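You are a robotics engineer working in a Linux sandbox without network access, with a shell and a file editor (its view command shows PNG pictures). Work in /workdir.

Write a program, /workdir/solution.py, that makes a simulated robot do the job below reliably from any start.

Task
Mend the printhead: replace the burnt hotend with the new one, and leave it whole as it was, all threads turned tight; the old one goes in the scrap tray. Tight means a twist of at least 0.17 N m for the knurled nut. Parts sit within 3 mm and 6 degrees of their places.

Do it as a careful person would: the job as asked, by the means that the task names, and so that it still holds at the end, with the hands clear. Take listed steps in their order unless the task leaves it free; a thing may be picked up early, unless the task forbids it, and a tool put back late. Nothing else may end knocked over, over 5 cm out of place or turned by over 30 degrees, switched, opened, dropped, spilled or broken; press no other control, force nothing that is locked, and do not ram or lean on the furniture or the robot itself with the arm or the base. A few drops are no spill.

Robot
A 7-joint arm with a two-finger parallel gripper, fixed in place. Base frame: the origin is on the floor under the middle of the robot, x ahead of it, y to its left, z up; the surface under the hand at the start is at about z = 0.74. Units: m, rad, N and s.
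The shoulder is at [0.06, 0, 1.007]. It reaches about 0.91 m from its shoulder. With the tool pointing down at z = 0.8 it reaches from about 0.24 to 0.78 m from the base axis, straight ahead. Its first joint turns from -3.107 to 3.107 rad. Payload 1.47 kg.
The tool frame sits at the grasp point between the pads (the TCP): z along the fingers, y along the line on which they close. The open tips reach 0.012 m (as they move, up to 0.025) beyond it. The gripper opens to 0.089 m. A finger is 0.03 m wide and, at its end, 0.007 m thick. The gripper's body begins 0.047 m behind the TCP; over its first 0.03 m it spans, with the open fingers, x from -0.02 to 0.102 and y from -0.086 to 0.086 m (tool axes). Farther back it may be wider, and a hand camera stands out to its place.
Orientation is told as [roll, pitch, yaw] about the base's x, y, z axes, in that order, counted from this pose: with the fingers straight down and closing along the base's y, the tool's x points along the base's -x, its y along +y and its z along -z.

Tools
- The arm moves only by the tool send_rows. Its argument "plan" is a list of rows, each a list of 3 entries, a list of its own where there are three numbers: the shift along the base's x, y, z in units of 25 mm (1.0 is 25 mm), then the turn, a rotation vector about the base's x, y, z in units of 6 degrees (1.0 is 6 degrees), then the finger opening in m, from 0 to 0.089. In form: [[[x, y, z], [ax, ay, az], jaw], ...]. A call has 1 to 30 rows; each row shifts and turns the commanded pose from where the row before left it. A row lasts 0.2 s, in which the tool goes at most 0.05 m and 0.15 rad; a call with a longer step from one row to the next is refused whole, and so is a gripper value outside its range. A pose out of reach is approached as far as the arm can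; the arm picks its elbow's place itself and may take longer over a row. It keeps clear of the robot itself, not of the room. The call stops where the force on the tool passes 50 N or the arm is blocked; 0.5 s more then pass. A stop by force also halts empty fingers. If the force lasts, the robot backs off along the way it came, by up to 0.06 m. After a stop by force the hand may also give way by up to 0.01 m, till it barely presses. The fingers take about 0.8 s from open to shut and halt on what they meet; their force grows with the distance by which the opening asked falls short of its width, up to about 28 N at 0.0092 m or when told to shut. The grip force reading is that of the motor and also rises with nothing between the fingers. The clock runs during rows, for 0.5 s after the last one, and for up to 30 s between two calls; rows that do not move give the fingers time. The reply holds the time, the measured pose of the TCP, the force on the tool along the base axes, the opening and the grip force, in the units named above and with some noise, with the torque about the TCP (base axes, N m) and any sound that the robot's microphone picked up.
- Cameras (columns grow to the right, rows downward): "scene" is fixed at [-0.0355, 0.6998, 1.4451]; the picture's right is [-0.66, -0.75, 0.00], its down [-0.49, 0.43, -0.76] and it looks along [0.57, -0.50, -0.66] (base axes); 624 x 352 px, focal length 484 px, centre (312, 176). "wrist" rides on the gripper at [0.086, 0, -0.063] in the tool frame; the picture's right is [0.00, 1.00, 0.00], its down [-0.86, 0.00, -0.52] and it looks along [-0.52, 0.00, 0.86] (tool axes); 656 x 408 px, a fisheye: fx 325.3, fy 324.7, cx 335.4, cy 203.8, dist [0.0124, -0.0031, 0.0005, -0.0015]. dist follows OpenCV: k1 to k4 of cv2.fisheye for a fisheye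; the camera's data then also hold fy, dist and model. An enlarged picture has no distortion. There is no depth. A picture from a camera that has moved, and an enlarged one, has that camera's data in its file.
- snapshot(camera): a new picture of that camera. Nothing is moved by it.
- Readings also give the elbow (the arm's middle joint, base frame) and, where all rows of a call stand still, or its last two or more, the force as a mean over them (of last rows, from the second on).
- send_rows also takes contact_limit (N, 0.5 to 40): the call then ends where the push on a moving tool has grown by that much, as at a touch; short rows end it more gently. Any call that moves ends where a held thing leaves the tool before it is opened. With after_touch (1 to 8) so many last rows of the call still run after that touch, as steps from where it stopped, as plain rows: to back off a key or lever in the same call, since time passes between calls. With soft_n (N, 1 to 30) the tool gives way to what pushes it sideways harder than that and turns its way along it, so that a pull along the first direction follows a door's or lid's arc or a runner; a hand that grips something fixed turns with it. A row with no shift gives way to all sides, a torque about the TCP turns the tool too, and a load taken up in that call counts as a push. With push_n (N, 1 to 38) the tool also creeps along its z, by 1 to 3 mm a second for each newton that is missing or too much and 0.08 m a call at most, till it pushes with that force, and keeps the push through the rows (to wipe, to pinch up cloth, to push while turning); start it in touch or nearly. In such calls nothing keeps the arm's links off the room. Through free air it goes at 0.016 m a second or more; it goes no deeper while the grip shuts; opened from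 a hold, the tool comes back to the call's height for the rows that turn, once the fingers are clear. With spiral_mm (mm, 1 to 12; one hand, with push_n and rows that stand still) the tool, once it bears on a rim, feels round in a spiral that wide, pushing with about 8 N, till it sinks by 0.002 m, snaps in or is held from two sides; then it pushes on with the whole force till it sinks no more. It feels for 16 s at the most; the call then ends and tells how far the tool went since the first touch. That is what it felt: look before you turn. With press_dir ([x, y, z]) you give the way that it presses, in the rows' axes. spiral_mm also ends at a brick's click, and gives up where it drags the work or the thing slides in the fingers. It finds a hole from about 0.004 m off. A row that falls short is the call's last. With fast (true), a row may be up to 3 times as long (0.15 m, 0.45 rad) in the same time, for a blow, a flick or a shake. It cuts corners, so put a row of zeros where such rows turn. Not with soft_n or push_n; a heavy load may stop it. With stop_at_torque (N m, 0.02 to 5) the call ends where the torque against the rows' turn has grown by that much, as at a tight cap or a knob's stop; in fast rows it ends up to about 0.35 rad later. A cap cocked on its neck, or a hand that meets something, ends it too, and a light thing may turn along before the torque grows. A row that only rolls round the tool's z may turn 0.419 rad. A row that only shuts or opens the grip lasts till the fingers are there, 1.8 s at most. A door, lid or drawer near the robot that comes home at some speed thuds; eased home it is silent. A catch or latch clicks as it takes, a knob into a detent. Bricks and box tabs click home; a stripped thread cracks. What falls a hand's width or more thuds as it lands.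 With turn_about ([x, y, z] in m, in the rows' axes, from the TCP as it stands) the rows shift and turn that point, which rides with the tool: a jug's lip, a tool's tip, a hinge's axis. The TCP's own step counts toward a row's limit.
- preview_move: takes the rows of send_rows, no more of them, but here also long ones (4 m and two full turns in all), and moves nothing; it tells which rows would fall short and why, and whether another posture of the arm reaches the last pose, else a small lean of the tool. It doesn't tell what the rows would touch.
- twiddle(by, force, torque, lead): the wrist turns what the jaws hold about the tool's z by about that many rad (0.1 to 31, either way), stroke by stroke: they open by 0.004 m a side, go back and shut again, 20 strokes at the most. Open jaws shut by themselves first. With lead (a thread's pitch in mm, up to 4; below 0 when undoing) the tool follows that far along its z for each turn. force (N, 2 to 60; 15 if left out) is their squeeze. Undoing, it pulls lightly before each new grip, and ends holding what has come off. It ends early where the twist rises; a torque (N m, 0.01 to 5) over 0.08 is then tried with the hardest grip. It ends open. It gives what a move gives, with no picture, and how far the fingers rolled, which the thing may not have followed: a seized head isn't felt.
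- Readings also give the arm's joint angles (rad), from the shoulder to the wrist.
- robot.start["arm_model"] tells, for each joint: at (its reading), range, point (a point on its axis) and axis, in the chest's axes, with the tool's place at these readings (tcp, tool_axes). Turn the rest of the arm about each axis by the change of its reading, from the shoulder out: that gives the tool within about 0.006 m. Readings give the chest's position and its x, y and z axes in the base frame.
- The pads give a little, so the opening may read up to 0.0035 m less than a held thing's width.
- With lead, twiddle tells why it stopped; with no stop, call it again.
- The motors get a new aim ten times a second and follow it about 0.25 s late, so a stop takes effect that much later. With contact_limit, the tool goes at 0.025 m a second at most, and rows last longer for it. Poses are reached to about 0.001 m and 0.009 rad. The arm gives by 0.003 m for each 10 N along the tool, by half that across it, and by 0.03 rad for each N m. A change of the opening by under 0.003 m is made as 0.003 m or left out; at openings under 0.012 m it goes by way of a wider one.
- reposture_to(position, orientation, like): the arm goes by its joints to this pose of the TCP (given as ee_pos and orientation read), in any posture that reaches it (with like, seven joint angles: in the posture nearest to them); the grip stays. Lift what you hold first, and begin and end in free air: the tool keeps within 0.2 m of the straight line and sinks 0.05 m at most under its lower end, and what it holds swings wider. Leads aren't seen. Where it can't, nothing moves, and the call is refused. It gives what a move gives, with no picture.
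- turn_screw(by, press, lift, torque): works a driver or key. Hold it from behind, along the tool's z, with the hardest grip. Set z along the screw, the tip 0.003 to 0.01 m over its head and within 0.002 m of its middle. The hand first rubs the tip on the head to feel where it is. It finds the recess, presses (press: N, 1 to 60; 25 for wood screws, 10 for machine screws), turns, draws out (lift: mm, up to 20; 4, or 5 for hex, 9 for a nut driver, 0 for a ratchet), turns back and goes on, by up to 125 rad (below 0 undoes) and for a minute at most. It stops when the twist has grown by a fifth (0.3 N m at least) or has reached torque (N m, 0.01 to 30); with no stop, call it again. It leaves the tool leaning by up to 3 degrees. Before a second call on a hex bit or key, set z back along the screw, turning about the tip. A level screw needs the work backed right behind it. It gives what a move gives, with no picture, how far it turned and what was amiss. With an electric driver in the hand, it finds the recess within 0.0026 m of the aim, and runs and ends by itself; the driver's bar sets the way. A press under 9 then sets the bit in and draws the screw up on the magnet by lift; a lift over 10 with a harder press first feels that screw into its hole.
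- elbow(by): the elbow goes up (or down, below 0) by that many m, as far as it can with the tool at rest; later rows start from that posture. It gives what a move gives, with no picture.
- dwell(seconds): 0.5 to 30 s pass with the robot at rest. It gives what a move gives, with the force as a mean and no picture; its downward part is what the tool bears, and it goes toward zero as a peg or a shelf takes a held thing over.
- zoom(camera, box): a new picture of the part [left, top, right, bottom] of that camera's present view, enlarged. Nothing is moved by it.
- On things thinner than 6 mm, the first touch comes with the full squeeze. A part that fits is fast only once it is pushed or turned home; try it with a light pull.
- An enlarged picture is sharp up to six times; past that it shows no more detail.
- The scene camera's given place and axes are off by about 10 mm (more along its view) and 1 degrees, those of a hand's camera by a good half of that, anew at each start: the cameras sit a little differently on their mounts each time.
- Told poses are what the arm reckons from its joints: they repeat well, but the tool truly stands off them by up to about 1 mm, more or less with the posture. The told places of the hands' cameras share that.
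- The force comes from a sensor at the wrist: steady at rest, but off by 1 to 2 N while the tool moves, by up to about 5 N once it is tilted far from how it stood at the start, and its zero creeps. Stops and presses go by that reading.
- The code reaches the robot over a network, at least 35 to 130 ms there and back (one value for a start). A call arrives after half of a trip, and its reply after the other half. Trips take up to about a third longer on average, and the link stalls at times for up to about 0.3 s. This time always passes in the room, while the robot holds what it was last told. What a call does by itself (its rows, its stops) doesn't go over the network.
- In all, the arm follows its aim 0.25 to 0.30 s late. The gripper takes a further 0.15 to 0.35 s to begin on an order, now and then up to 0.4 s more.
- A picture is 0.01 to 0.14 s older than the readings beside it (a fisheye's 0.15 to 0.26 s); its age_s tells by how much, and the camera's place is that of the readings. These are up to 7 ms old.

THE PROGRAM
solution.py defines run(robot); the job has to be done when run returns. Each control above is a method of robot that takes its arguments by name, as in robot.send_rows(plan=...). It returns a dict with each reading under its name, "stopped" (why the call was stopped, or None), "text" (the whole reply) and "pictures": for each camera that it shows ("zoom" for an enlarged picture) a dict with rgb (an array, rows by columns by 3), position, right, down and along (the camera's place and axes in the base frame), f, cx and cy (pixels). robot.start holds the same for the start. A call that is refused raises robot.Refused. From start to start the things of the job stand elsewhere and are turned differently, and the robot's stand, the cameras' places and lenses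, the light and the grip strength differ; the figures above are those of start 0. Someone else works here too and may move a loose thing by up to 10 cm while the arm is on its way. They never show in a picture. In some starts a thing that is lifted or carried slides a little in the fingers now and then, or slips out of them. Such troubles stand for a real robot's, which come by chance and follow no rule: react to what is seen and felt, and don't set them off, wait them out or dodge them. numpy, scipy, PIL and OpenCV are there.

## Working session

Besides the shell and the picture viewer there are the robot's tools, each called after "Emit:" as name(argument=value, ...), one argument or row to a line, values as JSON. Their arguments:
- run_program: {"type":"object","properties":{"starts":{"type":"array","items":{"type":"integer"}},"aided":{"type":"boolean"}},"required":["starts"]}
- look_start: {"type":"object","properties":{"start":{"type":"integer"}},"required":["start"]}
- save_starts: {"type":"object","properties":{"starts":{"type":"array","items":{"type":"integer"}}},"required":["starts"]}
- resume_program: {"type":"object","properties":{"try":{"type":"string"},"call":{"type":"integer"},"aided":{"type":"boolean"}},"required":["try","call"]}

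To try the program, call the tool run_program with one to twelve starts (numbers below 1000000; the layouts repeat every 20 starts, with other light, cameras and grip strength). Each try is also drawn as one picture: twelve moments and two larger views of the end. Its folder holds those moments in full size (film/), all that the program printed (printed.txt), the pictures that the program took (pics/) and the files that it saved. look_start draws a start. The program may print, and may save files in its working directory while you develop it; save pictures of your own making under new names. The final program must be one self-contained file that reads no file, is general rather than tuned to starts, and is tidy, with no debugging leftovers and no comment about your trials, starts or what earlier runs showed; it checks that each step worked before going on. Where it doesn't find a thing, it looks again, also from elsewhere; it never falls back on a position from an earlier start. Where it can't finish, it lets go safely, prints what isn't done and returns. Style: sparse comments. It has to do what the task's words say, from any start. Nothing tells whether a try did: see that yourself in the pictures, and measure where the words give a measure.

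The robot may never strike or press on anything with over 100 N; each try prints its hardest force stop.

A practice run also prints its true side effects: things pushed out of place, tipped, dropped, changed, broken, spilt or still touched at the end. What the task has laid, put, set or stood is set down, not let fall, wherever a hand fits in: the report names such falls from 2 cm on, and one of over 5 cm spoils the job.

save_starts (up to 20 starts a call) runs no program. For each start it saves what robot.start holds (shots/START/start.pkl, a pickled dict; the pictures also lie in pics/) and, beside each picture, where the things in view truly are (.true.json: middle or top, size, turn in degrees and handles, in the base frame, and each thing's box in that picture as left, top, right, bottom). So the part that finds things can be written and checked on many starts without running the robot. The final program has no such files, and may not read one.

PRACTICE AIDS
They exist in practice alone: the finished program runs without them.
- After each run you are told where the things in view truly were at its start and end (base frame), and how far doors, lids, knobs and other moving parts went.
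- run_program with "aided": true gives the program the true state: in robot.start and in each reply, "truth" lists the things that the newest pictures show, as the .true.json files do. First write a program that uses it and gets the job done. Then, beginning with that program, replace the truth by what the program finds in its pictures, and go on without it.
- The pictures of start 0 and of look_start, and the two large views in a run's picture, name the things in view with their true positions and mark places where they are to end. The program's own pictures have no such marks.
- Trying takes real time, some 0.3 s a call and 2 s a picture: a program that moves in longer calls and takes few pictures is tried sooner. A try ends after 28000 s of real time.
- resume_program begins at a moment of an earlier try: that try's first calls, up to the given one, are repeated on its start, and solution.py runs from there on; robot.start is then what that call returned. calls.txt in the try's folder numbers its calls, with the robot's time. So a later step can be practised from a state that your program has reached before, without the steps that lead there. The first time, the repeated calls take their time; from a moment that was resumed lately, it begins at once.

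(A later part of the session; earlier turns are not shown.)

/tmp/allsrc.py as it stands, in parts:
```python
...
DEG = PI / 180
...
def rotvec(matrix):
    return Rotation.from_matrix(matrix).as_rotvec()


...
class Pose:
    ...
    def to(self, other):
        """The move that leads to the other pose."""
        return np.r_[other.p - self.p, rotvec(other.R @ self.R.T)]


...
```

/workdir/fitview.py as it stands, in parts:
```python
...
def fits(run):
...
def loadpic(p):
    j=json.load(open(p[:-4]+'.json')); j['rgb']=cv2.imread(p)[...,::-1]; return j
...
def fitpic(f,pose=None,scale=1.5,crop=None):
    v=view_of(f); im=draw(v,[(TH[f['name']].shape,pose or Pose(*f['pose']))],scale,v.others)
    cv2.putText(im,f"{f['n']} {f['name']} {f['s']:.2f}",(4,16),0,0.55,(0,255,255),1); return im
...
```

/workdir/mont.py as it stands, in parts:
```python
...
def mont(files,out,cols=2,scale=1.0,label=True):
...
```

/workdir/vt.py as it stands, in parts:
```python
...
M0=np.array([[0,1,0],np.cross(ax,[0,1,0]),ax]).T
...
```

```bash
cd /workdir && cat src/job.py
```

```text
# The job

LYING = (3 * MM, 3 * MM, 0.2 * MM, 0.003, 0.003, 0.08)
ON_STUD = (0.2 * MM, 0.2 * MM, 3 * MM, 0.003, 0.003, 0.001)
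IN_HAND = (4 * MM, 0.6 * MM, 3 * MM, 0.005, 0.06, 0.01)
NUT_IN_HAND = (0.2 * MM, 0.3 * MM, 3 * MM, 0.001, 0.001, 0.001)
SEATED = (3 * MM, 3 * MM, 3 * MM, 0.05, 0.05, 0.05)
HOVER, THREAD, PITCH = 35 * MM, 6.2 * MM, MM
SNUG, TIGHT, LEAST_TIGHT = 0.16, 0.28, 0.21
NUDGES = np.r_[np.zeros((2, 3)), level(circle(0.5, n=4), 0), level(circle(0.9, n=6), 0)] * MM


class Job:
    def __init__(self, robot):
        self.robot, self.arm = robot, Arm(robot)
        self.nuts, self.cover, self.fan, self.clamp, self.burnt, self.new, self.tray = make_things()
        self.fixture = Thing("fixture", fixture_shape(), 1)
        self.things = [self.fixture, *self.nuts, self.cover, self.fan, self.clamp, self.burnt, self.new, self.tray]
        self.bench = self.held = self.grip = self.in_hand = None

    def bodies(self, *but):
        return [(t.shape, t.pose) for t in self.things if t.pose and t is not self.held and t not in but]

    def load(self):
        return [(self.held.shape, self.arm.pose * self.in_hand)] if self.held else []

    def seat(self, thing):
        return self.fixture.pose * thing.seat

    def over(self, x, y, z, yaw):
        return self.fixture.pose * hand(x, y, z, yaw * DEG)

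    # Moving

    def fits(self, tool, opening, heights, margin=4 * MM):
        """Whether the hand can stand there with that opening."""
        opening = round(opening, 3)
        return (self.arm.reaches(tool) and self.bench.headroom(heights, tool(finger_points(opening))) > 0.5 * MM
                and self.bench.headroom(heights, tool(body_points(opening))) > margin)

    def travel(self, goal, opening=None):
        """Up, across and down to the goal, as low as the things on the way allow."""
        arm = self.arm
        widths = {round(w, 3) for w in (arm.width, opening or arm.width)}
        points = [f(w) for w in widths for f in (finger_points, body_points)]
        if self.held:
            points.append(self.in_hand(box_points(self.held.shape)))
        points, heights = np.concatenate(points), grow(self.bench.heights(self.bodies()), 6 * MM)
        way = [arm.aim] + arm.line(Pose((*goal.p[:2], arm.aim.p[2]), goal.R), 0.015)
        need = np.array([tool.p[2] - self.bench.headroom(heights, tool(points)) + 8 * MM for tool in way])
        need[[0, -1]] = np.maximum(need[[0, -1]], (arm.aim.p[2], goal.p[2]))
        k = np.arange(len(way))
        need = (need - 0.012 * (np.abs(k[:, None] - k) - 1).clip(0)).max(1)
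        went = need[0] < arm.aim.p[2] + MM or arm.lift(need[0] - arm.aim.p[2])
        arm.jaw = opening or arm.jaw
        went = went and arm.follow([tool.raised(z - tool.p[2]) for tool, z in zip(way, need)][1:], hold=1)
        if went and arm.aim.p[2] > goal.p[2] + MM:
            went = arm.move(goal, 0.01, hold=1, contact_limit=8)
        if np.linalg.norm(arm.pose.p - arm.aim.p) > 1.5 * MM:
            arm.aim = arm.pose
        self.check_hold()
        if not went:
            raise Setback(f"the arm was stopped on its way: {arm.stopped or 'out of reach'}")

    # Finding

    def find_printhead(self):
        shape = printhead_shape([*self.nuts, self.cover, self.clamp])
        places = grid(0.85, 6 * MM) + (0, 0, TABLE)
        places = places[np.abs(np.hypot(places[:, 0], places[:, 1]) - 0.55) < 0.3]

        def candidates(view):
            found = hunt(view, shape, places, np.arange(24) * 15 * DEG)[:1]
            # Of its two like sides, the nozzle's is the one toward the robot.
            return [(score, pose if pose.R[:, 1] @ pose.p > 0 else pose.turned(PI)) for score, pose in found]

        def lookouts():
            seen = [c for pic in self.robot.start["pictures"].values() for c in candidates(View(pic))]
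            for _, pose in sorted(seen, key=lambda c: -c[0]):
                yield pose * hand(-0.02, -0.12, 0.29)
            for angle in np.array((30, 60, 0, -30, -60, 90)) * DEG:
                yield at(yaw=angle) * hand(0.42, 0, TABLE + 0.33, -PI / 2)

        for tool in lookouts():
            try:
                self.swing_to(tool)
            except self.robot.Refused:
                continue
            for score, pose in candidates(self.arm.snapshot()):
                if score > 0.12:
                    self.fixture.pose = pose
                    return shape
        raise Unfinished("the printhead was not found")

    def swing_to(self, tool):
        """Goes to a high pose with the elbow up, which leaves the wrist free to turn."""
        arm = self.arm
        if arm.aim.p[2] < TABLE + 0.32:
            arm.lift(TABLE + 0.32 - arm.aim.p[2], 0.03)
        arm.call("reposture_to", position=tool.p.tolist(), orientation=[0, 0, float(heading(tool))],
                 like=[float(azimuth(tool.p)), 0, 0, 1.9, 0, 1.4, float(wrist_angle(tool))])
        arm.aim = tool
        arm.move(tool, hold=1)

    def get_bearings(self):
        """Finds the fixture, the hand camera's true place, the tray, the new hotend and the free mat."""
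        arm, shape = self.arm, self.find_printhead()
        surveys = []
        for x, yaw in ((0.08, 0), (-0.08, -180)):
            arm.move(self.over(x, -0.04, 0.27, yaw), 0.03, hold=2)
            surveys.append(arm.snapshot())
        arm.mount.cast = np.mean([view.mat_colour[:2] for view in surveys], 0) - MAT_CHROMA
        self.bench = Bench(self.fixture.pose, surveys, [(shape, self.fixture.pose)])
        views = []
        for x, y, yaw in ((0, 0, -180), (0, -0.02, -90), (0.03, -0.04, 0), (-0.02, 0.01, 0)):
            self.travel(self.over(x, y, 0.14, yaw))
            views.append(arm.zoom(self.fixture.pose((0, 0, 0.03)), 0.1))
        self.fixture.pose = self.fit_mount(views, shape, self.fixture.pose)
        for part in (*self.nuts, self.cover, self.fan, self.clamp, self.burnt):
            part.pose = self.seat(part)
        for thing in (self.tray, self.new):
            thing.pose = next(iter(self.guesses(thing, surveys)), None)
        self.bench = Bench(self.fixture.pose, surveys, self.bodies())

    def fit_mount(self, views, shape, rough):
        mount, fits = self.arm.mount, []
        for guess in (rough, rough.turned(PI)):
            mount.pose = mount.told
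            poses = [guess.turned(a * DEG) for a in (-4, -2, 0, 2, 4)]
            seen = [best_shift(view, shape, poses, grid(24 * MM, MM))[0] for view in views]
            # Each view places the fixture off by the mount's error, which turns with the tool.
            A = np.concatenate([np.c_[np.eye(2), -view.tool.R[:2, :2]] for view in views])
            x = np.linalg.lstsq(A, np.concatenate([pose.p[:2] for pose in seen]), rcond=None)[0]
            mount.pose = mount.told.shifted((*x[2:], 0))
            pose = at(*x[:2], TABLE, guess.yaw + np.median([wrap(s.yaw - guess.yaw) for s in seen]))
            pose = calibrate(views, shape, pose)
            fits.append((np.mean([view.support(shape, pose) for view in views]), pose, mount.pose))
        support, pose, mount.pose = max(fits, key=lambda fit: fit[0])
        if support < 0.6:
            raise Unfinished("the printhead could not be made out from close by")
        return at(*pose.p[:2], TABLE, pose.yaw)

    def guesses(self, thing, views):
        """Where the pictures suggest that the thing lies, the likeliest first."""
        cells = self.bench.cells[::2, ::2].reshape(-1, 3)
        below = self.bench.read(self.bench.relief(self.bodies(thing)), cells)
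        places = (cells + np.outer(below + thing.lie, (0, 0, 1)))[below < 0.02]
        for other in self.things:
            if other is not thing and other.pose and other.name == thing.name:
                places = places[np.linalg.norm((places - other.pose.p)[:, :2], axis=1) > 0.02]
        found = sorted((f for view in views for f in hunt(view, thing.shape, places, thing.yaws)), key=lambda f: -f[0])
        poses = []
        for score, pose in found:
            if score > 0.05 and all(np.linalg.norm(pose.p - p.p) > 0.015 for p in poses):
                poses.append(pose)
        if thing.pose:
            poses = [min(thing.twins(pose), key=lambda p: abs(wrap(p.yaw - thing.pose.yaw))) for pose in poses]
        return poses[:3]

    def sight(self, thing, guess, reach=10 * MM):
        """The thing's pose from a close picture, or None if it is not about there."""
        shape, others = thing.shape, self.bodies(thing) + self.load()
        view = self.arm.zoom(guess(shape.middle), max(0.07, shape.radius + 0.025))
        turns = (0,) if thing in self.nuts else np.arange(-9, 10, 3) * DEG
        pose, _ = best_shift(view, shape, [guess.turned(a) for a in turns], grid(reach, 0.8 * MM), others)
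        pose = refine(view, shape, pose, LYING, others)
        if view.support(shape, pose, others) > 0.42:
            return at(*pose.p[:2], guess.p[2], pose.yaw)
        return None

    def best_grip(self, thing, pose):
        heights = self.bench.heights(self.bodies(thing))
        grips = sorted(thing.grips, key=lambda g: g.cost)
        return next((g for seat in (True, False) for margin in (15 * MM, 4 * MM) for g in grips
                     if g.for_seat == seat and self.fits(pose * g.pose, g.opening, heights, margin)), None)

    def inspect(self, thing, guess):
        """Goes over the guessed place and looks. True if the thing is there."""
        grip = self.best_grip(thing, guess)
        if grip:
            self.travel((guess * grip.pose).raised(HOVER), grip.opening)
        else:
            self.travel(self.lookout(guess.p, 0.13))
        pose = self.sight(thing, guess)
        thing.pose = pose or thing.pose
        return pose is not None

    def lookout(self, point, height, turn=0.0):
        """A pose from which the hand camera shows that point."""
        for back in np.arange(0, 0.3, 0.02):
            tool = at(*point[:2], 0, azimuth(point)) * hand(-back, 0, TABLE + height, turn - PI / 2)
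            if self.arm.reaches(tool):
                break
        return tool.raised(max(0, 0.02 - self.bench.headroom(self.bench.leaflet + TABLE, tool(body_points(0.089)))))

    def locate(self, thing):
        """Leaves the hand over the thing, its pose fresh. Looks further afield if it has gone."""
        if thing.pose and self.inspect(thing, thing.pose):
            return
        tools = [self.lookout(thing.pose.p, 0.22)] if thing.pose else []
        tools += [self.over(x, y, 0.27, yaw) for x, y, yaw in ((0.08, -0.04, 0), (-0.08, -0.04, -180),
                                                               (0, -0.1, -90), (0.12, -0.1, -150), (-0.12, -0.1, -30))]
        for tool in filter(self.arm.reaches, tools):
            self.travel(tool, 0.089)
            view = self.arm.snapshot()
            for guess in self.guesses(thing, [view]):
                if self.inspect(thing, guess):
                    self.bench.update(view, self.bodies() + self.load())
                    return
        raise Unfinished(f"the {thing.name} was not found")

    # Taking hold

    def approach(self, thing):
        """Brings the open fingers round the thing."""
        arm = self.arm
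        self.locate(thing)
        grip = self.best_grip(thing, thing.pose)
        if not grip:
            raise Setback(f"the fingers have no room at the {thing.name}")
        goal = thing.pose * grip.pose
        if np.abs(arm.aim.to(goal)[3:]).max() > 0.2 or abs(arm.jaw - grip.opening) > MM:
            self.travel(goal.raised(HOVER), grip.opening)
        arm.move(goal.raised(HOVER - 8 * MM))
        if not arm.move(goal, 5 * MM, hold=1, contact_limit=6):
            raise Setback(f"the fingers met something at the {thing.name}")
        pose = self.sight(thing, thing.pose, 4 * MM)
        if not pose or np.linalg.norm(pose.p - thing.pose.p) > 2.5 * MM:
            raise Setback(f"the {thing.name} has moved")
        thing.pose, self.grip = pose, grip
        arm.settle(pose * grip.pose)

    def pick(self, thing):
        self.approach(thing)
        self.arm.set_jaw(0)
        if abs(self.arm.width - self.grip.width) > 3 * MM:
            self.arm.set_jaw(self.grip.opening)
            raise Setback(f"the {thing.name} was not gripped well")
        x, _, z = self.arm.pose.inv(thing.pose.p)
        self.held, self.in_hand = thing, Pose((x, 0, z), self.grip.pose.inv.R)
        self.arm.lift(6 * MM, 2 * MM)
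        self.check_hold()

    def check_hold(self):
        thing = self.held
        if thing and ("left the tool" in self.arm.stopped or self.arm.width < self.grip.width - 4 * MM):
            self.held, last = None, self.arm.pose * self.in_hand
            thing.pose = at(*last.p[:2], TABLE + thing.lie, last.yaw)
            raise Setback(f"the {thing.name} slipped out of the fingers")

    def regard(self):
        """Measures how the held thing sits in the fingers."""
        shape, guess = self.held.shape, self.arm.pose * self.in_hand
        view = self.arm.zoom(guess(shape.middle), max(0.06, shape.radius + 0.015))
        tool, pivot = view.tool, at(z=18 * MM)
        tilts, shifts, spread = range(-12, 13, 3), grid(7 * MM, 0.7 * MM)[:, (0, 2, 1)], IN_HAND
        if self.held in self.nuts:
            # A nut is too small to tell its distance, so it is taken to slide straight down.
            tilts, shifts, spread = (0,), shifts[shifts[:, 0] == 0], NUT_IN_HAND
        poses = [tool * pivot * Pose(R=rot(y=a * DEG)) * pivot.inv * self.in_hand for a in tilts]
        pose, _ = best_shift(view, shape, poses, shifts @ tool.R.T, self.bodies())
        pose = refine(view, shape, pose, spread, self.bodies(), tool.R)
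        if view.support(shape, pose, self.bodies()) > 0.42:
            self.in_hand = tool.inv * pose
            return True
        return False

    # Putting down

    def touch_down(self, goal, beyond, force=2.5):
        """Lowers the held thing till it bears on something; tells how far above the goal that was."""
        arm = self.arm
        arm.lift(goal.p[2] - beyond - arm.pose.p[2], MM, contact_limit=force)
        self.check_hold()
        return arm.pose.p[2] - goal.p[2]

    def let_go(self, pose):
        self.arm.set_jaw(self.grip.opening)
        self.held.pose, self.held = pose, None
        self.arm.lift(HOVER, hold=1)

    def lay(self, target):
        goal = target * self.in_hand.inv
        self.arm.move(goal.raised(5 * MM), 4 * MM, contact_limit=5)
        self.check_hold()
        if self.touch_down(goal, 8 * MM) > 4 * MM:
            raise Setback(f"something is in the way of the {self.held.name}")
        self.let_go(target)

    def free_place(self):
        """A pose on the bare mat at which the held thing can be left and taken up again."""
        thing, bench, home = self.held, self.bench, self.fixture.pose
        hands = [(finger_shape(round(t.grips[0].opening, 3)), t.pose * t.grips[0].pose)
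                 for t in self.things if t.grips and t.pose and t is not thing]
        whole = [(t.shape, self.seat(t)) for t in (self.clamp, self.cover, *self.nuts)]
        room, heights = bench.room(self.bodies() + hands), bench.heights(self.bodies() + whole)
        cells = bench.cells[::4, ::4][room[::4, ::4] > 0.02]
        fingers = self.in_hand.inv(finger_points(round(self.grip.opening, 3)))
        footprint = np.r_[box_points(thing.shape)[::3], fingers[::7]]
        options = []
        for turn in np.array((0, 180, 90, -90, 45, -45, 135, -135)) * DEG:
            pose = at(z=thing.lie, yaw=home.yaw + turn)
            gaps = bench.read(room, cells[:, None] + pose(footprint)).min(1)
            costs = np.linalg.norm(cells - home.p, axis=1) + 10 * (0.02 - gaps).clip(0) + 0.1 * (turn != 0)
            options += [(costs[k], pose.shifted(cells[k])) for k in np.argsort(costs)[:300] if gaps[k] > 3 * MM]
        for _, pose in sorted(options, key=lambda o: o[0]):
            if self.fits(pose * self.in_hand.inv, self.grip.opening, heights, 15 * MM) and any(
                    g.for_seat and self.fits(pose * g.pose, g.opening, heights, 15 * MM) for g in thing.grips):
                return pose
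        raise Unfinished(f"there is no room for the {thing.name}")

    def park(self):
        thing = self.held
        for _ in range(4):
            target = self.free_place()
            self.travel((target * self.in_hand.inv).raised(0.03))
            self.regard()
            self.bench.update(self.arm.snapshot(), self.bodies() + self.load())
            if self.bench.read(self.bench.room(self.bodies()), target(box_points(thing.shape))).min() > 0:
                return self.lay(target)
        raise Setback(f"no bare place was found for the {thing.name}")

    def scrap(self):
        """Lays the held hotend in the tray, as near to its middle as the arm reaches."""
        tray, thing = self.tray, self.held
        self.locate(tray)
        heights = self.bench.heights(self.bodies())
        options = [(np.linalg.norm(shift) + 0.003 * abs(wrist_angle(pose * self.in_hand.inv)), pose)
                   for shift in grid(0.025, 0.005) for yaw in np.arange(24) * 15 * DEG
                   for pose in [tray.pose * at(*shift[:2], 4 * MM + thing.lie, yaw)]]
        walls = grow(heights, 6 * MM)
        for _, target in sorted(options, key=lambda o: o[0]):
            goal = target * self.in_hand.inv
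            if self.bench.headroom(walls, target(box_points(thing.shape))) > -MM and self.fits(
                    goal, self.grip.opening, walls - MM):
                self.travel(goal.raised(0.035))
                self.regard()
                seen = self.sight(tray, tray.pose)
                if not seen or np.linalg.norm(seen.p - tray.pose.p) > 6 * MM:
                    raise Setback("the scrap tray has moved")
                return self.lay(target)
        raise Unfinished("the scrap tray is out of reach")

    def put_in(self):
        """Lowers the held part into its seat, a nut onto the start of its thread, and lets go."""
        arm, thing = self.arm, self.held
        heights = self.bench.heights(self.bodies())
        seats = thing.twins(self.seat(thing).raised(THREAD * (thing in self.nuts)))
        target = next((s for s in seats if self.fits(s * self.in_hand.inv, self.grip.opening, heights)), None)
        if not target or not self.grip.for_seat:
            raise Setback(f"the {thing.name} cannot be put in as it is held")
        on_studs = thing not in (self.fan, self.new)
        self.travel((target * self.in_hand.inv).raised(thing.entry + 8 * MM))
        for nudge in NUDGES[:3] if on_studs else NUDGES:
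            self.regard()
            goal = target * self.in_hand.inv
            arm.move(goal.shifted(nudge).raised(thing.entry + 3 * MM), 4 * MM)
            arm.settle(goal.shifted(nudge).raised(thing.entry + 3 * MM))
            gap = self.touch_down(goal, 3 * MM, 4)
            if gap > 1.5 * MM and on_studs:
                arm.call("send_rows", plan=[[[0, 0, 0], [0, 0, 0], 0.0]] * 3, push_n=8, spiral_mm=2)
                self.check_hold()
                gap = arm.pose.p[2] - goal.p[2]
            if gap < 1.5 * MM:
                return self.let_go(target)
            arm.lift(thing.entry + 3 * MM - gap, 3 * MM)
            self.check_hold()
        raise Setback(f"the {thing.name} did not go in")

    # Threads

    def nut_height(self, nut):
        """How far above its seat the nut is on its stud, or None if it is not there."""
        seat, others = self.seat(nut), self.bodies(nut)
        view = self.arm.zoom(seat((0, 0, 0.01)), 0.06)
        shifts = np.array([(x, y, z) for x, y, _ in grid(0.5 * MM, 0.5 * MM) for z in np.arange(-1, 13, 0.4) * MM])
        pose, _ = best_shift(view, nut.shape, [seat], shifts, others)
        pose = refine(view, nut.shape, pose, ON_STUD, others)
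        if view.support(nut.shape, pose, others) > 0.42:
            nut.pose = seat.raised(pose.p[2] - seat.p[2])
            return pose.p[2] - seat.p[2]
        return None

    def arc(self, nut):
        """The headings between which the hand has room to turn the nut, in the tightening direction."""
        heights, arcs = self.bench.heights(self.bodies(nut)), []
        for side in (-1, 1):
            yaws = azimuth(nut.pose.p) - PI - side * np.arange(2.5, 0.05, -0.1)
            tools = [hand(*self.seat(nut)(nut.grips[0].pose.p), yaw) for yaw in yaws]
            room = np.minimum.accumulate([self.bench.headroom(heights, tool(body_points(0.036))) for tool in tools])
            free = yaws[room > min(0.03, room[8] - MM)]
            arcs.append((len(free) + room[len(free) - 1] if room[8] > 0.01 else 0, free.max(), free.min()))
        score, first, last = max(arcs)
        if not score:
            raise Unfinished("the hand has no room to turn a nut")
        return first, last

    def round_nut(self, nut, yaw):
        return hand(*nut.pose(nut.grips[0].pose.p), yaw)

    def visit(self, nut):
        """Looks for the nut on its stud; tells its height there, or None."""
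        self.grip = nut.grips[0]
        self.travel((self.seat(nut) * self.grip.pose).raised(HOVER), self.grip.opening)
        return self.nut_height(nut)

    def stroke(self, nut, start, end, step, torque=None):
        """Grips the nut and turns it from one heading to the other. False if the torque was reached."""
        arm, way = self.arm, np.sign(start - end)
        goal = self.round_nut(nut, start)
        arm.set_jaw(self.grip.opening)
        arm.roll(wrap(heading(arm.aim) - start + way * 0.8) - way * 0.8)
        arm.settle(goal, 0.7 * MM)
        idle = arm.now["ft_torque"][2]
        arm.set_jaw(0)
        if abs(arm.width - self.grip.width) > 2 * MM:
            arm.set_jaw(self.grip.opening)
            raise Setback("a nut is not on its stud")
        arm.lift(-way * 1.3 * MM)
        limit = {"stop_at_torque": max(0.1, torque + idle - arm.now["ft_torque"][2])} if torque else {}
        went = arm.roll(start - end, step, **limit)
        if not went and "torque" not in arm.stopped:
            arm.set_jaw(self.grip.opening)
            raise Setback(f"the hand could not turn a nut: {arm.stopped}")
        rise = (heading(arm.pose) - start + way * 0.8 + PI) % (2 * PI) - PI - way * 0.8
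        height = np.clip(nut.pose.p[2] - self.seat(nut).p[2] + rise / (2 * PI) * PITCH, 0, THREAD)
        nut.pose = self.seat(nut).raised(height)
        return went

    def step_round(self, nut, yaw):
        goal = self.round_nut(nut, yaw)
        self.travel(goal.raised(0.02), self.grip.opening)
        if not self.arm.move(goal, 4 * MM, contact_limit=6):
            raise Setback("the fingers met something at a nut")

    def unscrew(self, nut):
        """Ends with the nut in the fingers."""
        arm, (first, last) = self.arm, self.arc(nut)
        self.step_round(nut, last)
        for count in range(1, 60):
            self.stroke(nut, last, first, 0.4)
            if nut.pose.p[2] - self.seat(nut).p[2] > THREAD - 1.5 * MM:
                self.held, self.in_hand = nut, arm.pose.inv * nut.pose.raised(MM)
                if arm.lift(4 * MM, MM, contact_limit=4):
                    self.in_hand = self.grip.pose.inv
                    return self.check_hold()
                self.held = None
            if count % 6 == 0:
                arm.set_jaw(self.grip.opening)
                self.nut_height(nut)
        arm.set_jaw(self.grip.opening)
        raise Setback("a nut did not come off")

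    def tighten(self, nut):
        arm, (first, last) = self.arm, self.arc(nut)
        self.step_round(nut, first)
        torque = TIGHT
        for count in range(1, 60):
            near = nut.pose.p[2] - self.seat(nut).p[2] < 1.2 * MM
            free = self.stroke(nut, first, last, 0.12 if near else 0.4, SNUG)
            tight = not free and not self.stroke(nut, first, first - 0.7, 0.03, torque)
            if near and not free:
                # A weak grip may slip below the torque asked for.
                torque = max(LEAST_TIGHT, torque - 0.02)
            if tight or count % 6 == 0:
                arm.set_jaw(self.grip.opening)
                height = self.nut_height(nut)
                if tight and height is not None and height < 1.5 * MM:
                    return
                if tight:
                    raise Setback("a nut jams before it is home")
        arm.set_jaw(self.grip.opening)
        raise Setback("a nut did not get tight")

    # Steps; each can be begun again after a setback

    def take_off(self, part):
        if not self.held:
            if part in self.nuts and self.visit(part) is not None:
                self.unscrew(part)
            else:
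                self.pick(part)
        self.park()

    def discard(self, part):
        if not self.held:
            self.locate(part)
            if self.in_tray(part):
                return
            self.pick(part)
        self.scrap()
        self.locate(part)
        if not self.in_tray(part):
            raise Setback(f"the {part.name} is not in the tray")

    def in_tray(self, thing):
        return self.tray.pose and (np.abs(self.tray.pose.inv(thing.pose.p)[:2]) < (0.05, 0.04)).all()

    def mount(self, part):
        if self.held:
            self.park()
        self.pick(part)
        self.put_in()
        view = self.arm.zoom(part.pose(part.shape.middle), 0.07)
        pose = refine(view, part.shape, part.pose, SEATED, self.bodies(part))
        miss = part.pose.to(pose)
        if (view.support(part.shape, pose, self.bodies(part)) < 0.42 or np.linalg.norm(miss[:3]) > 2.5 * MM
                or np.linalg.norm(miss[3:]) > 5 * DEG):
            raise Setback(f"the {part.name} does not sit right")

    def screw_on(self, nut):
        if self.held:
            self.park()
        if np.linalg.norm((nut.pose.p - self.seat(nut).p)[:2]) > 0.03 or self.visit(nut) is None:
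            self.pick(nut)
            self.put_in()
            if self.nut_height(nut) is None:
                raise Setback("a nut did not stay on its stud")
        self.tighten(nut)

    def withdraw(self):
        """Sets down whatever is held and takes the hand away."""
        if self.held:
            self.park()
        self.travel(self.over(0, -0.08, 0.25, 0))
```

```bash
cd /workdir && cat dev.py full.py build.py t8.py fitview.py; ls runs | tr '\n' ' '
```

```text
# ---- dev hooks
import pickle, time, traceback, os
np.set_printoptions(precision=4, suppress=True, linewidth=200)
LOG = []
def log(*a):
    with open('log.txt', 'a') as f: print(*a, file=f)
class Spy:
    def __init__(s, robot, n=0): s.r = robot; s.start = robot.start; s.Refused = robot.Refused; s.n = n; s.truth = {}
    def __getattr__(s, name):
        f = getattr(s.r, name)
        def g(**kw):
            try: r = f(**kw)
            except s.r.Refused as e:
                log('REFUSED', name, str(e)[:200]); raise
            s.n += 1
            for t in r.get('truth') or []:
                if 'centre' in t: s.truth[t['name']] = t
            s.last_truth = r.get('truth') or getattr(s, 'last_truth', None)
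            if 'ee_pos' in r:
                ex = [l[:110] for l in r['text'].split('\n') if l.split(':')[0] not in ('time','ee_pos','orientation','ft_force','ft_torque','gripper_width','grasp_force','joint angles','elbow','chest position','chest axes',"joints allow a turn about the tool's z of",'mean force')]
                a = {k: v for k, v in kw.items() if k != 'plan'}
                if 'plan' in kw: a['n'] = len(kw['plan']); a['d'] = (np.sum([p[0] for p in kw['plan']], 0) * 25).round(1).tolist()
                ex += [(t['centre'][2], t['yaw']) for t in r.get('truth') or [] if name == 'twiddle' and 'nut' in t['name']]
                log(f"  {s.n} {name if name != 'send_rows' else ''} {a} t{r['time']}", *[str(r[k]).replace(' ', '') for k in ('ee_pos', 'orientation', 'ft_force', 'gripper_width', 'grasp_force')], r['ft_torque'][2], 'j3,7', r['joint angles'][2], r['joint angles'][6], ex or '')
            return r
        return g
def mm(p): return (np.array(p) * 1e3).round(1).tolist()
def show(p): return None if p is None else f"{mm(p.p)} yaw {p.yaw / DEG:.1f} tilt {p.tilt / DEG:.1f}"
JOB = None
_support = View.support
def support(view, shape, pose, others=()):
    s = _support(view, shape, pose, others)
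    name = next((t.name for t in JOB.things if t.shape is shape), 'head')
    log(f"    fit#{JOB.robot.n} {name}{' (held)' if JOB.held and JOB.held.shape is shape else ''} support {s:.2f} colour {view.colour_score(shape, pose)[0] if shape.spots else 0:.2f} {show(pose)}", 'fx', show(JOB.fixture.pose.inv * pose))
    pickle.dump(dict(key=[*view.pic['position'], view.pic['cx'], view.pic['cy'], view.pic['f']], n=JOB.robot.n, name=name, held=bool(JOB.held and JOB.held.shape is shape), pose=(pose.p, pose.R), tcp=view.tool.p, w=JOB.arm.width, s=s, told=(view.mount.told.p, view.mount.told.R), mount=(view.mount.pose.p, view.mount.pose.R), cast=view.mount.cast,
                     others=[(next(t.name for t in JOB.things if t.shape is sh), po.p, po.R) for sh, po in others]), open('fits.pkl', 'ab'))
    return s
View.support = support
def _note(cls):
    def init(self, msg): Exception.__init__(self, msg); log('!!', cls.__name__, msg); print('!!', JOB.robot.n, msg)
    cls.__init__ = init
_note(Setback); _note(Unfinished)
def pk(p): return None if p is None else (p.p, p.R)
def up(p): return None if p is None else Pose(*p)
def save(job, tag):
    a = job.arm; b = job.bench
    st = dict(n=job.robot.n, told=pk(a.mount.told), mount=pk(a.mount.pose), cast=a.mount.cast, aim=pk(a.aim), jaw=a.jaw, lens=a.lens.pic, shoulder=a.shoulder, now={k: v for k, v in a.now.items() if k != 'pictures'},
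              poses=[pk(t.pose) for t in job.things], seats=[pk(t.seat) for t in job.things], bench=(pk(b.frame), b.bare, b.clutter, b.leaflet.astype(np.float16)),
              held=job.held and job.things.index(job.held), in_hand=pk(job.in_hand), grip=job.held and job.held.grips.index(job.grip))
    pickle.dump(st, open(f'state_{tag}.pkl', 'wb')); log('== saved', tag, 'call', job.robot.n)
def restore(robot, path):
    global JOB
    st = pickle.load(open(path, 'rb')); spy = Spy(robot, st['n'])
    spy.start = dict(st['now'], pictures=dict(wrist=st['lens']), arm_model=dict(point=[0, np.zeros(3)]))
    JOB = job = globals().get("_Job", Job)(spy); a = job.arm
    a.mount.told, a.mount.pose, a.mount.cast, a.aim, a.jaw, a.shoulder = up(st['told']), up(st['mount']), st['cast'], up(st['aim']), st['jaw'], st['shoulder']
    for t, p, q in zip(job.things, st['poses'], st['seats']): t.pose, t.seat = up(p), up(q)
    b = job.bench = Bench.__new__(Bench); b.frame = up(st['bench'][0]); b.bare, b.clutter, b.leaflet = st['bench'][1], st['bench'][2], st['bench'][3].astype(float)
    v, u = np.mgrid[0:0.64:CELL, 0:0.92:CELL]; b.cells = b.frame(np.stack([u, v, 0 * u], -1))
    if st['held']: job.held = job.things[st['held']]; job.grip = job.held.grips[st['grip']]
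    job.in_hand = up(st['in_hand'])
    return job
def fresh(robot):
    global JOB
    JOB = Job(Spy(robot)); return JOB
def mapimg(job, name):
    b = job.bench; h = b.heights(job.bodies()) - TABLE
    im = np.dstack([b.bare * 160, (h * 3000).clip(0, 255), b.clutter * 255]).astype(np.uint8)[::-1]
    cv2.imwrite(name, im)
_run, _Job, _persist = run, Job, persist
def Job(robot):
    global JOB
    JOB = _Job(robot); return JOB
COUNT = [0]
def persist(step, *args):
    log('=====', step.__name__, *[a.name for a in args])
    r = _persist(step, *args)
    COUNT[0] += 1; save(JOB, str(COUNT[0]))
    if COUNT[0] in (1, 6): mapimg(JOB, f'map{COUNT[0]}.png')
    return r
def run(robot):
    try: _run(Spy(robot))
    except Exception:
        log(traceback.format_exc()); print(traceback.format_exc()[-600:])
import sys,os
MODS=['head','geometry','shapes','vision','things','bench','arm','job','main']
src='\n\n'.join(open(f'/workdir/src/{n}.py').read().rstrip()+'\n' for n in MODS if os.path.exists(f'/workdir/src/{n}.py'))
for f in sys.argv[1:]: src+='\n\n'+open(f).read()
open('/workdir/solution.py','w').write(src)
compile(src,'solution.py','exec')
import sys
src=open('/workdir/solution.py').read(); exec(compile(src,'sol','exec'))
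class R: start={}; Refused=Exception
def off(run,n):
    os.chdir('/tmp'); return restore(R(),f'/workdir/runs/{run}/state_{n}.pkl')
from vt import *
def things_by_name():
    n,c,f,cl,b,nw,tr=make_things()
    d={t.name:t for t in [n[0],c,f,cl,b,nw,tr]}; d['fixture']=Thing('fixture',fixture_shape(),1); d['head']=Thing('head',printhead_shape([*n,c,cl]),1); return d
TH=things_by_name()
def fits(run):
    out=[]
    with open(f'/workdir/runs/{run}/fits.pkl','rb') as f:
        while True:
            try: out.append(pickle.load(f))
            except EOFError: break
    zs=sorted(glob.glob(f'/workdir/runs/{run}/pics/*zoom.png'),key=lambda p:int(os.path.basename(p).split('_')[0]))
    js=[json.load(open(p[:-4]+'.json')) for p in zs]
    keys=np.array([[*j['position'],j['cx']/1e3,j['cy']/1e3,j['f']/1e3] for j in js])
    ns=sorted({f['n'] for f in out})
    for f in out:
        if 'key' in f: f['path']=zs[np.linalg.norm(keys-np.array(f['key'])/[1,1,1,1e3,1e3,1e3],axis=1).argmin()]
        else: f['path']=zs[ns.index(f['n'])]
    return out
def loadpic(p):
    j=json.load(open(p[:-4]+'.json')); j['rgb']=cv2.imread(p)[...,::-1]; return j
def view_of(f):
    m=nominal(); m.told=Pose(*f['told']); m.pose=Pose(*f['mount']); m.cast=f['cast']
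    v=View(loadpic(f['path']),m,f['tcp'],f['w']); v.others=[(TH[n].shape,Pose(p,R)) for n,p,R in f['others']]; return v
def fitpic(f,pose=None,scale=1.5,crop=None):
    v=view_of(f); im=draw(v,[(TH[f['name']].shape,pose or Pose(*f['pose']))],scale,v.others)
    cv2.putText(im,f"{f['n']} {f['name']} {f['s']:.2f}",(4,16),0,0.55,(0,255,255),1); return im
if __name__=='__main__':
    F=[f for f in fits(sys.argv[1]) if str(f['n']) in sys.argv[3:]]
    mont([fitpic(f,scale=float(sys.argv[2])) for f in F],'/tmp/fit.png',2)
002_start0 003_start0 004_start0 005_start0 006_start0 007_start1 007_start11 007_start13 007_start14 007_start17 007_start2 007_start3 007_start4 007_start5 007_start6 007_start8 007_start9 008_start0 009_start0 010_start0 011_start0 012_start0 013_start0 014_start0 015_start0 016_start0 017_start0 018_start0 019_start1 019_start11 019_start4 019_start9 020_start10 020_start11 020_start12 020_start15 020_start17 020_start19 020_start2 020_start3 020_start5 020_start6 020_start7 020_start8 
```

```bash
cd /workdir && cat vt.py mont.py | head -80; for s in 3 10 15 19 2 5; do echo == $s; grep -E "fit#" runs/020_start$s/log.txt | head -8 | cut -c1-150; done; ls runs/020_start3 runs/020_start3/pics
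```

```text
import pickle,sys,os,json,glob,time
MODS=['head','geometry','shapes','vision','things','bench','arm','job']
src=''.join(open(f'/workdir/src/{n}.py').read()+'\n\n' for n in MODS if os.path.exists(f'/workdir/src/{n}.py'))
open('/tmp/allsrc.py','w').write(src)
exec(compile(src,'/tmp/allsrc.py','exec'))
from mont import mont
np.set_printoptions(precision=4,suppress=True,linewidth=200)
ax=np.array([-0.5171,0,0.8559]); ax/=np.linalg.norm(ax)
M0=np.array([[0,1,0],np.cross(ax,[0,1,0]),ax]).T
def nominal(): return Mount(dict(position=[0.086,0,-0.063],right=M0[:,0],down=M0[:,1],along=M0[:,2]),Pose())
def load(path,mount=None):
    mount=mount or nominal(); d=pickle.load(open(path,'rb')); out={}
    for k,s in d.items():
        out[k]=View(s['pic'],mount,s['ee'],s['w']) if abs(s['pic']['position'][2]-s['ee'][2])<0.12 else View(s['pic']); out[k].truth=s.get('truth')
    return out,mount
def draw(view,items,scale=1,others=()):
    im=cv2.resize(view.rgb[...,::-1],None,fx=scale,fy=scale,interpolation=cv2.INTER_CUBIC).copy()
    for i,(sh,po) in enumerate(items):
        m=view.match(sh,po,[x for j,x in enumerate(items) if j!=i]+list(others),4.0)
        if m:
            near=max(1.3,.35*MM*view.scale(po.p))
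            for p,o,c in zip(view.project(po(m[0])),m[2],m[3]):
                cv2.circle(im,tuple(np.round(((p+0.5)*scale-0.5)*8).astype(int)),7,(0,255,0) if abs(o)<near and c>0.25 else (0,0,255),-1,cv2.LINE_AA,3)
    return im
def rect(view,pose,z,half=(70,60),ppm=6,plane='xy'):
    a=(np.arange(-half[0]*ppm,half[0]*ppm)+.5)/ppm; b=-(np.arange(-half[1]*ppm,half[1]*ppm)+.5)/ppm
    A,B=np.meshgrid(a,b); Z=np.full_like(A,z)
    P=np.stack({'xy':[A,B,Z],'xz':[A,Z,B],'yz':[Z,A,B]}[plane],-1)*MM
    im=cv2.remap(view.rgb[...,::-1].copy(),view.project(pose(P)).astype(np.float32),None,cv2.INTER_CUBIC)
    o=im.copy()
    for x in range(-half[0]//10*10,half[0]+1,10):
        X=(x+half[0])*ppm; cv2.line(o,(X,0),(X,9999),(0,255,255),1)
    for y in range(-half[1]//10*10,half[1]+1,10):
        Y=(half[1]-y)*ppm; cv2.line(o,(0,Y),(9999,Y),(0,255,255),1)
    return cv2.addWeighted(im,0.7,o,0.3,0)
def truth(s):
    d={}
    for f in glob.glob(f'/workdir/shots/{s}/pics/*.true.json'):
        for t in json.load(open(f))['things']:
            if 'centre' in t: d[t['name']]=t
    for f in glob.glob(f'/workdir/runs/007_start{s}/shots.pkl'):
        for k,x in pickle.load(open(f,'rb')).items():
            if k in('s1','s2'):
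                for t in x['truth']:
                    if 'centre' in t: d.setdefault(t['name'],t)
    c=d.get('grey fan cover') or d['purple clamp']; d['F']=at(*c['centre'][:2],.74,c['yaw']*DEG); return d
import sys,cv2,numpy as np
def mont(files,out,cols=2,scale=1.0,label=True):
    ims=[cv2.imread(f) if isinstance(f,str) else f for f in files]
    ims=[cv2.resize(i,None,fx=scale,fy=scale,interpolation=cv2.INTER_AREA if scale<1 else cv2.INTER_CUBIC) for i in ims]
    h=max(i.shape[0] for i in ims); w=max(i.shape[1] for i in ims)
    rows=-(-len(ims)//cols); M=np.zeros((rows*h,cols*w,3),np.uint8)
    for k,i in enumerate(ims):
        if i.ndim==2: i=cv2.cvtColor(i,cv2.COLOR_GRAY2BGR)
        y,x=k//cols*h,k%cols*w
        M[y:y+i.shape[0],x:x+i.shape[1]]=i
        if label and isinstance(files[k],str): cv2.putText(M,'/'.join(files[k].split('/')[-3::2]),(x+3,y+12),0,0.4,(0,255,255),1)
    cv2.imwrite(out,M)
if __name__=='__main__':
    mont(sys.argv[4:],sys.argv[1],int(sys.argv[2]),float(sys.argv[3]))
== 3
    fit#17 head support 0.49 colour 0.48 [173.8, 556.2, 740.0] yaw -43.9 tilt 0.0 fx [11.7, -5.7, -0.0] yaw 1.1 tilt 0.0
    fit#17 head support 0.51 colour 0.74 [173.8, 556.2, 740.0] yaw -43.9 tilt 0.0 fx [11.7, -5.7, -0.0] yaw 1.1 tilt 0.0
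    fit#17 head support 0.43 colour 0.76 [173.8, 556.2, 740.0] yaw -43.9 tilt 0.0 fx [11.7, -5.7, -0.0] yaw 1.1 tilt 0.0
    fit#17 head support 0.38 colour 0.42 [173.8, 556.2, 740.0] yaw -43.9 tilt 0.0 fx [11.7, -5.7, -0.0] yaw 1.1 tilt 0.0
    fit#17 head support 0.46 colour 0.48 [174.0, 555.9, 740.0] yaw 135.1 tilt 0.0 fx [12.1, -5.7, -0.0] yaw -179.9 tilt 0.0
    fit#17 head support 0.36 colour 0.74 [174.0, 555.9, 740.0] yaw 135.1 tilt 0.0 fx [12.1, -5.7, -0.0] yaw -179.9 tilt 0.0
    fit#17 head support 0.39 colour 0.76 [174.0, 555.9, 740.0] yaw 135.1 tilt 0.0 fx [12.1, -5.7, -0.0] yaw -179.9 tilt 0.0
    fit#17 head support 0.33 colour 0.42 [174.0, 555.9, 740.0] yaw 135.1 tilt 0.0 fx [12.1, -5.7, -0.0] yaw -179.9 tilt 0.0
== 10
    fit#16 head support 0.53 colour 0.42 [245.1, 484.9, 740.0] yaw -45.0 tilt 0.0 fx [-4.1, 5.0, 0.0] yaw -0.0 tilt 0.0
    fit#16 head support 0.48 colour 0.67 [245.1, 484.9, 740.0] yaw -45.0 tilt 0.0 fx [-4.1, 5.0, 0.0] yaw -0.0 tilt 0.0
    fit#16 head support 0.35 colour 0.48 [245.1, 484.9, 740.0] yaw -45.0 tilt 0.0 fx [-4.1, 5.0, 0.0] yaw -0.0 tilt 0.0
    fit#16 head support 0.56 colour 0.45 [245.1, 484.9, 740.0] yaw -45.0 tilt 0.0 fx [-4.1, 5.0, 0.0] yaw -0.0 tilt 0.0
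    fit#16 head support 0.51 colour 0.49 [243.4, 483.2, 740.0] yaw 136.1 tilt 0.0 fx [-4.1, 2.5, 0.0] yaw -178.9 tilt 0.0
    fit#16 head support 0.24 colour 0.77 [243.4, 483.2, 740.0] yaw 136.1 tilt 0.0 fx [-4.1, 2.5, 0.0] yaw -178.9 tilt 0.0
    fit#16 head support 0.34 colour 0.49 [243.4, 483.2, 740.0] yaw 136.1 tilt 0.0 fx [-4.1, 2.5, 0.0] yaw -178.9 tilt 0.0
    fit#16 head support 0.57 colour 0.49 [243.4, 483.2, 740.0] yaw 136.1 tilt 0.0 fx [-4.1, 2.5, 0.0] yaw -178.9 tilt 0.0
== 15
    fit#16 head support 0.61 colour 0.49 [465.2, 170.6, 740.0] yaw -91.3 tilt 0.0 fx [0.4, -14.8, 0.0] yaw -1.3 tilt 0.0
    fit#16 head support 0.44 colour 0.72 [465.2, 170.6, 740.0] yaw -91.3 tilt 0.0 fx [0.4, -14.8, 0.0] yaw -1.3 tilt 0.0
    fit#16 head support 0.69 colour 0.54 [465.2, 170.6, 740.0] yaw -91.3 tilt 0.0 fx [0.4, -14.8, 0.0] yaw -1.3 tilt 0.0
    fit#16 head support 0.37 colour 0.49 [465.2, 170.6, 740.0] yaw -91.3 tilt 0.0 fx [0.4, -14.8, 0.0] yaw -1.3 tilt 0.0
    fit#16 head support 0.36 colour 0.48 [466.5, 169.4, 740.0] yaw 90.9 tilt 0.0 fx [1.6, -13.5, -0.0] yaw -179.1 tilt 0.0
    fit#16 head support 0.29 colour 0.69 [466.5, 169.4, 740.0] yaw 90.9 tilt 0.0 fx [1.6, -13.5, -0.0] yaw -179.1 tilt 0.0
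    fit#16 head support 0.44 colour 0.52 [466.5, 169.4, 740.0] yaw 90.9 tilt 0.0 fx [1.6, -13.5, -0.0] yaw -179.1 tilt 0.0
    fit#16 head support 0.60 colour 0.54 [466.5, 169.4, 740.0] yaw 90.9 tilt 0.0 fx [1.6, -13.5, -0.0] yaw -179.1 tilt 0.0
== 19
    fit#16 head support 0.49 colour 0.45 [664.1, 18.8, 740.0] yaw -91.3 tilt 0.0 fx [-3.8, 4.1, 0.0] yaw -1.3 tilt 0.0
    fit#16 head support 0.40 colour 0.66 [664.1, 18.8, 740.0] yaw -91.3 tilt 0.0 fx [-3.8, 4.1, 0.0] yaw -1.3 tilt 0.0
    fit#16 head support 0.42 colour 0.63 [664.1, 18.8, 740.0] yaw -91.3 tilt 0.0 fx [-3.8, 4.1, 0.0] yaw -1.3 tilt 0.0
    fit#16 head support 0.57 colour 0.41 [664.1, 18.8, 740.0] yaw -91.3 tilt 0.0 fx [-3.8, 4.1, 0.0] yaw -1.3 tilt 0.0
    fit#16 head support 0.45 colour 0.49 [665.1, 17.6, 740.0] yaw 90.0 tilt 0.0 fx [-2.6, 5.1, -0.0] yaw 180.0 tilt 0.0
    fit#16 head support 0.40 colour 0.77 [665.1, 17.6, 740.0] yaw 90.0 tilt 0.0 fx [-2.6, 5.1, -0.0] yaw 180.0 tilt 0.0
    fit#16 head support 0.42 colour 0.57 [665.1, 17.6, 740.0] yaw 90.0 tilt 0.0 fx [-2.6, 5.1, -0.0] yaw 180.0 tilt 0.0
    fit#16 head support 0.40 colour 0.41 [665.1, 17.6, 740.0] yaw 90.0 tilt 0.0 fx [-2.6, 5.1, -0.0] yaw 180.0 tilt 0.0
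== 2
    fit#17 head support 0.89 colour 0.49 [465.0, 219.9, 740.0] yaw -89.5 tilt 0.0 fx [-0.9, 7.5, -0.0] yaw 0.5 tilt 0.0
    fit#17 head support 0.93 colour 0.77 [465.0, 219.9, 740.0] yaw -89.5 tilt 0.0 fx [-0.9, 7.5, -0.0] yaw 0.5 tilt 0.0
    fit#17 head support 0.71 colour 0.69 [465.0, 219.9, 740.0] yaw -89.5 tilt 0.0 fx [-0.9, 7.5, -0.0] yaw 0.5 tilt 0.0
    fit#17 head support 0.69 colour 0.49 [465.0, 219.9, 740.0] yaw -89.5 tilt 0.0 fx [-0.9, 7.5, -0.0] yaw 0.5 tilt 0.0
    fit#17 head support 0.67 colour 0.49 [465.0, 219.9, 740.0] yaw 90.4 tilt 0.0 fx [-0.9, 7.5, -0.0] yaw -179.6 tilt 0.0
    fit#17 head support 0.80 colour 0.77 [465.0, 219.9, 740.0] yaw 90.4 tilt 0.0 fx [-0.9, 7.5, -0.0] yaw -179.6 tilt 0.0
    fit#17 head support 0.61 colour 0.68 [465.0, 219.9, 740.0] yaw 90.4 tilt 0.0 fx [-0.9, 7.5, -0.0] yaw -179.6 tilt 0.0
    fit#17 head support 0.55 colour 0.50 [465.0, 219.9, 740.0] yaw 90.4 tilt 0.0 fx [-0.9, 7.5, -0.0] yaw -179.6 tilt 0.0
== 5
    fit#17 head support 0.91 colour 0.49 [244.9, 484.7, 740.0] yaw -45.0 tilt 0.0 fx [2.3, 2.6, -0.0] yaw -0.0 tilt 0.0
    fit#17 head support 0.80 colour 0.85 [244.9, 484.7, 740.0] yaw -45.0 tilt 0.0 fx [2.3, 2.6, -0.0] yaw -0.0 tilt 0.0
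    fit#17 head support 0.92 colour 0.64 [244.9, 484.7, 740.0] yaw -45.0 tilt 0.0 fx [2.3, 2.6, -0.0] yaw -0.0 tilt 0.0
    fit#17 head support 0.90 colour 0.47 [244.9, 484.7, 740.0] yaw -45.0 tilt 0.0 fx [2.3, 2.6, -0.0] yaw -0.0 tilt 0.0
    fit#17 head support 0.68 colour 0.49 [244.9, 484.7, 740.0] yaw 134.9 tilt 0.0 fx [2.3, 2.5, -0.0] yaw 179.9 tilt 0.0
    fit#17 head support 0.76 colour 0.85 [244.9, 484.7, 740.0] yaw 134.9 tilt 0.0 fx [2.3, 2.5, -0.0] yaw 179.9 tilt 0.0
    fit#17 head support 0.71 colour 0.64 [244.9, 484.7, 740.0] yaw 134.9 tilt 0.0 fx [2.3, 2.5, -0.0] yaw 179.9 tilt 0.0
    fit#17 head support 0.71 colour 0.47 [244.9, 484.7, 740.0] yaw 134.9 tilt 0.0 fx [2.3, 2.5, -0.0] yaw 179.9 tilt 0.0
runs/020_start3:
calls.txt
film
film.png
fits.pkl
log.txt
map1.png
pics
printed.txt
solution.py
state_1.pkl

runs/020_start3/pics:
000_scene.json
000_scene.png
000_wrist.json
000_wrist.png
005_wrist.json
005_wrist.png
007_wrist.json
007_wrist.png
010_wrist.json
010_wrist.png
014_zoom.json
014_zoom.png
016_zoom.json
016_zoom.png
019_zoom.json
019_zoom.png
021_zoom.json
021_zoom.png
```

```bash
cd /workdir && cat > t10.py <<'E'
from fitview import *
runs=[r for r in sorted(os.listdir('runs')) if r[:3] in('019','020')]
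for r in runs:
    F=[f for f in fits(r) if f['name']=='head'][:4]
    f=F[0]; told=Pose(*f['told']); m=Pose(*f['mount'])
    print(r,[round(x['s'],2) for x in F],'told',(told.p*1e3).round(1),(rotvec(told.R@M0.T)/DEG).round(2),'d',(told.to(m)[:3]*1e3).round(1),(told.to(m)[3:]/DEG).round(2), 'f',round(loadpic(f'runs/{r}/pics/000_wrist.png')['f'],1))
E
python3 t10.py; python3 fitview.py 020_start3 1.0 17; python3 - <<'E'
import sys; sys.path.insert(0,'/workdir')
from fitview import *
F=[f for f in fits('020_start3') if f['name']=='head'][:4]
mont([fitpic(f,scale=1.5) for f in F],'/tmp/fit.png',2)
print(cv2.imread('/tmp/fit.png').shape)
E
```

```text
019_start1 [np.float64(0.87), np.float64(0.68), np.float64(0.85), np.float64(0.9)] told [ 85.2   0.8 -63. ] [-0.08 -0.    0.05] d [-5.9  2.2  2. ] [0.6  1.   0.19] f 325.3
019_start11 [np.float64(0.92), np.float64(0.89), np.float64(0.9), np.float64(0.89)] told [ 85.8   0.6 -62.9] [ 0.03 -0.08 -0.03] d [-0.6  0.2  4. ] [-0.5   0.06 -0.18] f 325.3
019_start4 [np.float64(0.93), np.float64(0.8), np.float64(0.91), np.float64(0.92)] told [ 86.1   1.6 -62.6] [ 0.    0.   -0.05] d [ 2.5  3.3 -6. ] [ 0.42 -0.42  0.52] f 325.3
019_start9 [np.float64(0.9), np.float64(0.88), np.float64(0.89), np.float64(0.92)] told [ 87.5  -0.5 -62.7] [-0.04 -0.    0.02] d [-5.7  1.9 -5.6] [0.17 0.91 0.01] f 325.3
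020_start10 [np.float64(0.53), np.float64(0.48), np.float64(0.35), np.float64(0.56)] told [ 85.7  -1.  -62.9] [ 0.16  0.02 -0.07] d [1.6 6.4 2.5] [-0.28  0.69  0.3 ] f 325.3
020_start11 [np.float64(0.89), np.float64(0.81), np.float64(0.9), np.float64(0.91)] told [ 85.8   0.6 -62.9] [ 0.03 -0.08 -0.03] d [-0.7  0.5  3.7] [-0.49  0.06  0.1 ] f 325.3
020_start12 [np.float64(0.93), np.float64(0.88), np.float64(0.9), np.float64(0.9)] told [ 85.8  -1.9 -63. ] [ 0.03  0.09 -0.06] d [-9.  -1.6  3. ] [-0.6   0.38  0.09] f 325.3
020_start15 [np.float64(0.61), np.float64(0.44), np.float64(0.69), np.float64(0.37)] told [ 85.9   0.9 -63. ] [ 0.04 -0.02 -0.07] d [ -4.5 -11.3   2.2] [-0.62  0.05  1.61] f 325.3
020_start17 [np.float64(0.93), np.float64(0.92), np.float64(0.9), np.float64(0.82)] told [ 86.4  -1.3 -62.7] [0.   0.02 0.05] d [ 1.3  5.8 -2.3] [-0.31  0.56  0.17] f 325.3
020_start19 [np.float64(0.49), np.float64(0.4), np.float64(0.42), np.float64(0.57)] told [ 84.7  -0.2 -63. ] [-0.01 -0.03 -0.11] d [8.6 5.8 0.9] [ 1.39 -1.06  1.48] f 325.3
020_start2 [np.float64(0.89), np.float64(0.93), np.float64(0.71), np.float64(0.69)] told [ 86.7   1.4 -62.9] [-0.05  0.    0.04] d [-3.2  2.7 -5.4] [-0.27  0.55 -1.19] f 325.3
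020_start3 [np.float64(0.49), np.float64(0.51), np.float64(0.43), np.float64(0.38)] told [ 90.4  -1.1 -60.8] [-0.07 -0.03  0.08] d [-14.   -8.3  -2.3] [-0.26  1.33 -1.28] f 325.3
020_start5 [np.float64(0.91), np.float64(0.8), np.float64(0.92), np.float64(0.9)] told [ 86.8  -1.2 -62.7] [-0.01 -0.03 -0.  ] d [ 2.2  1.4 -6.2] [ 0.23 -0.36 -0.38] f 325.3
020_start6 [np.float64(0.92), np.float64(0.82), np.float64(0.91), np.float64(0.9)] told [ 87.   -0.6 -62.8] [ 0.03 -0.05 -0.06] d [ 1.4  3.8 -3.3] [ 0.08  0.31 -0.27] f 325.3
020_start7 [np.float64(0.9), np.float64(0.83), np.float64(0.87), np.float64(0.92)] told [ 85.4   1.3 -62.8] [ 0.09  0.01 -0.04] d [-1.3  0.5  4.1] [0.81 0.33 0.55] f 325.3
020_start8 [np.float64(0.92), np.float64(0.85), np.float64(0.9), np.float64(0.91)] told [ 84.6   0.2 -62.8] [ 0.    0.06 -0.03] d [ 7.  -0.6 -2.4] [-0.15  0.62 -0.63] f 325.3
(1968, 1968, 3)
```

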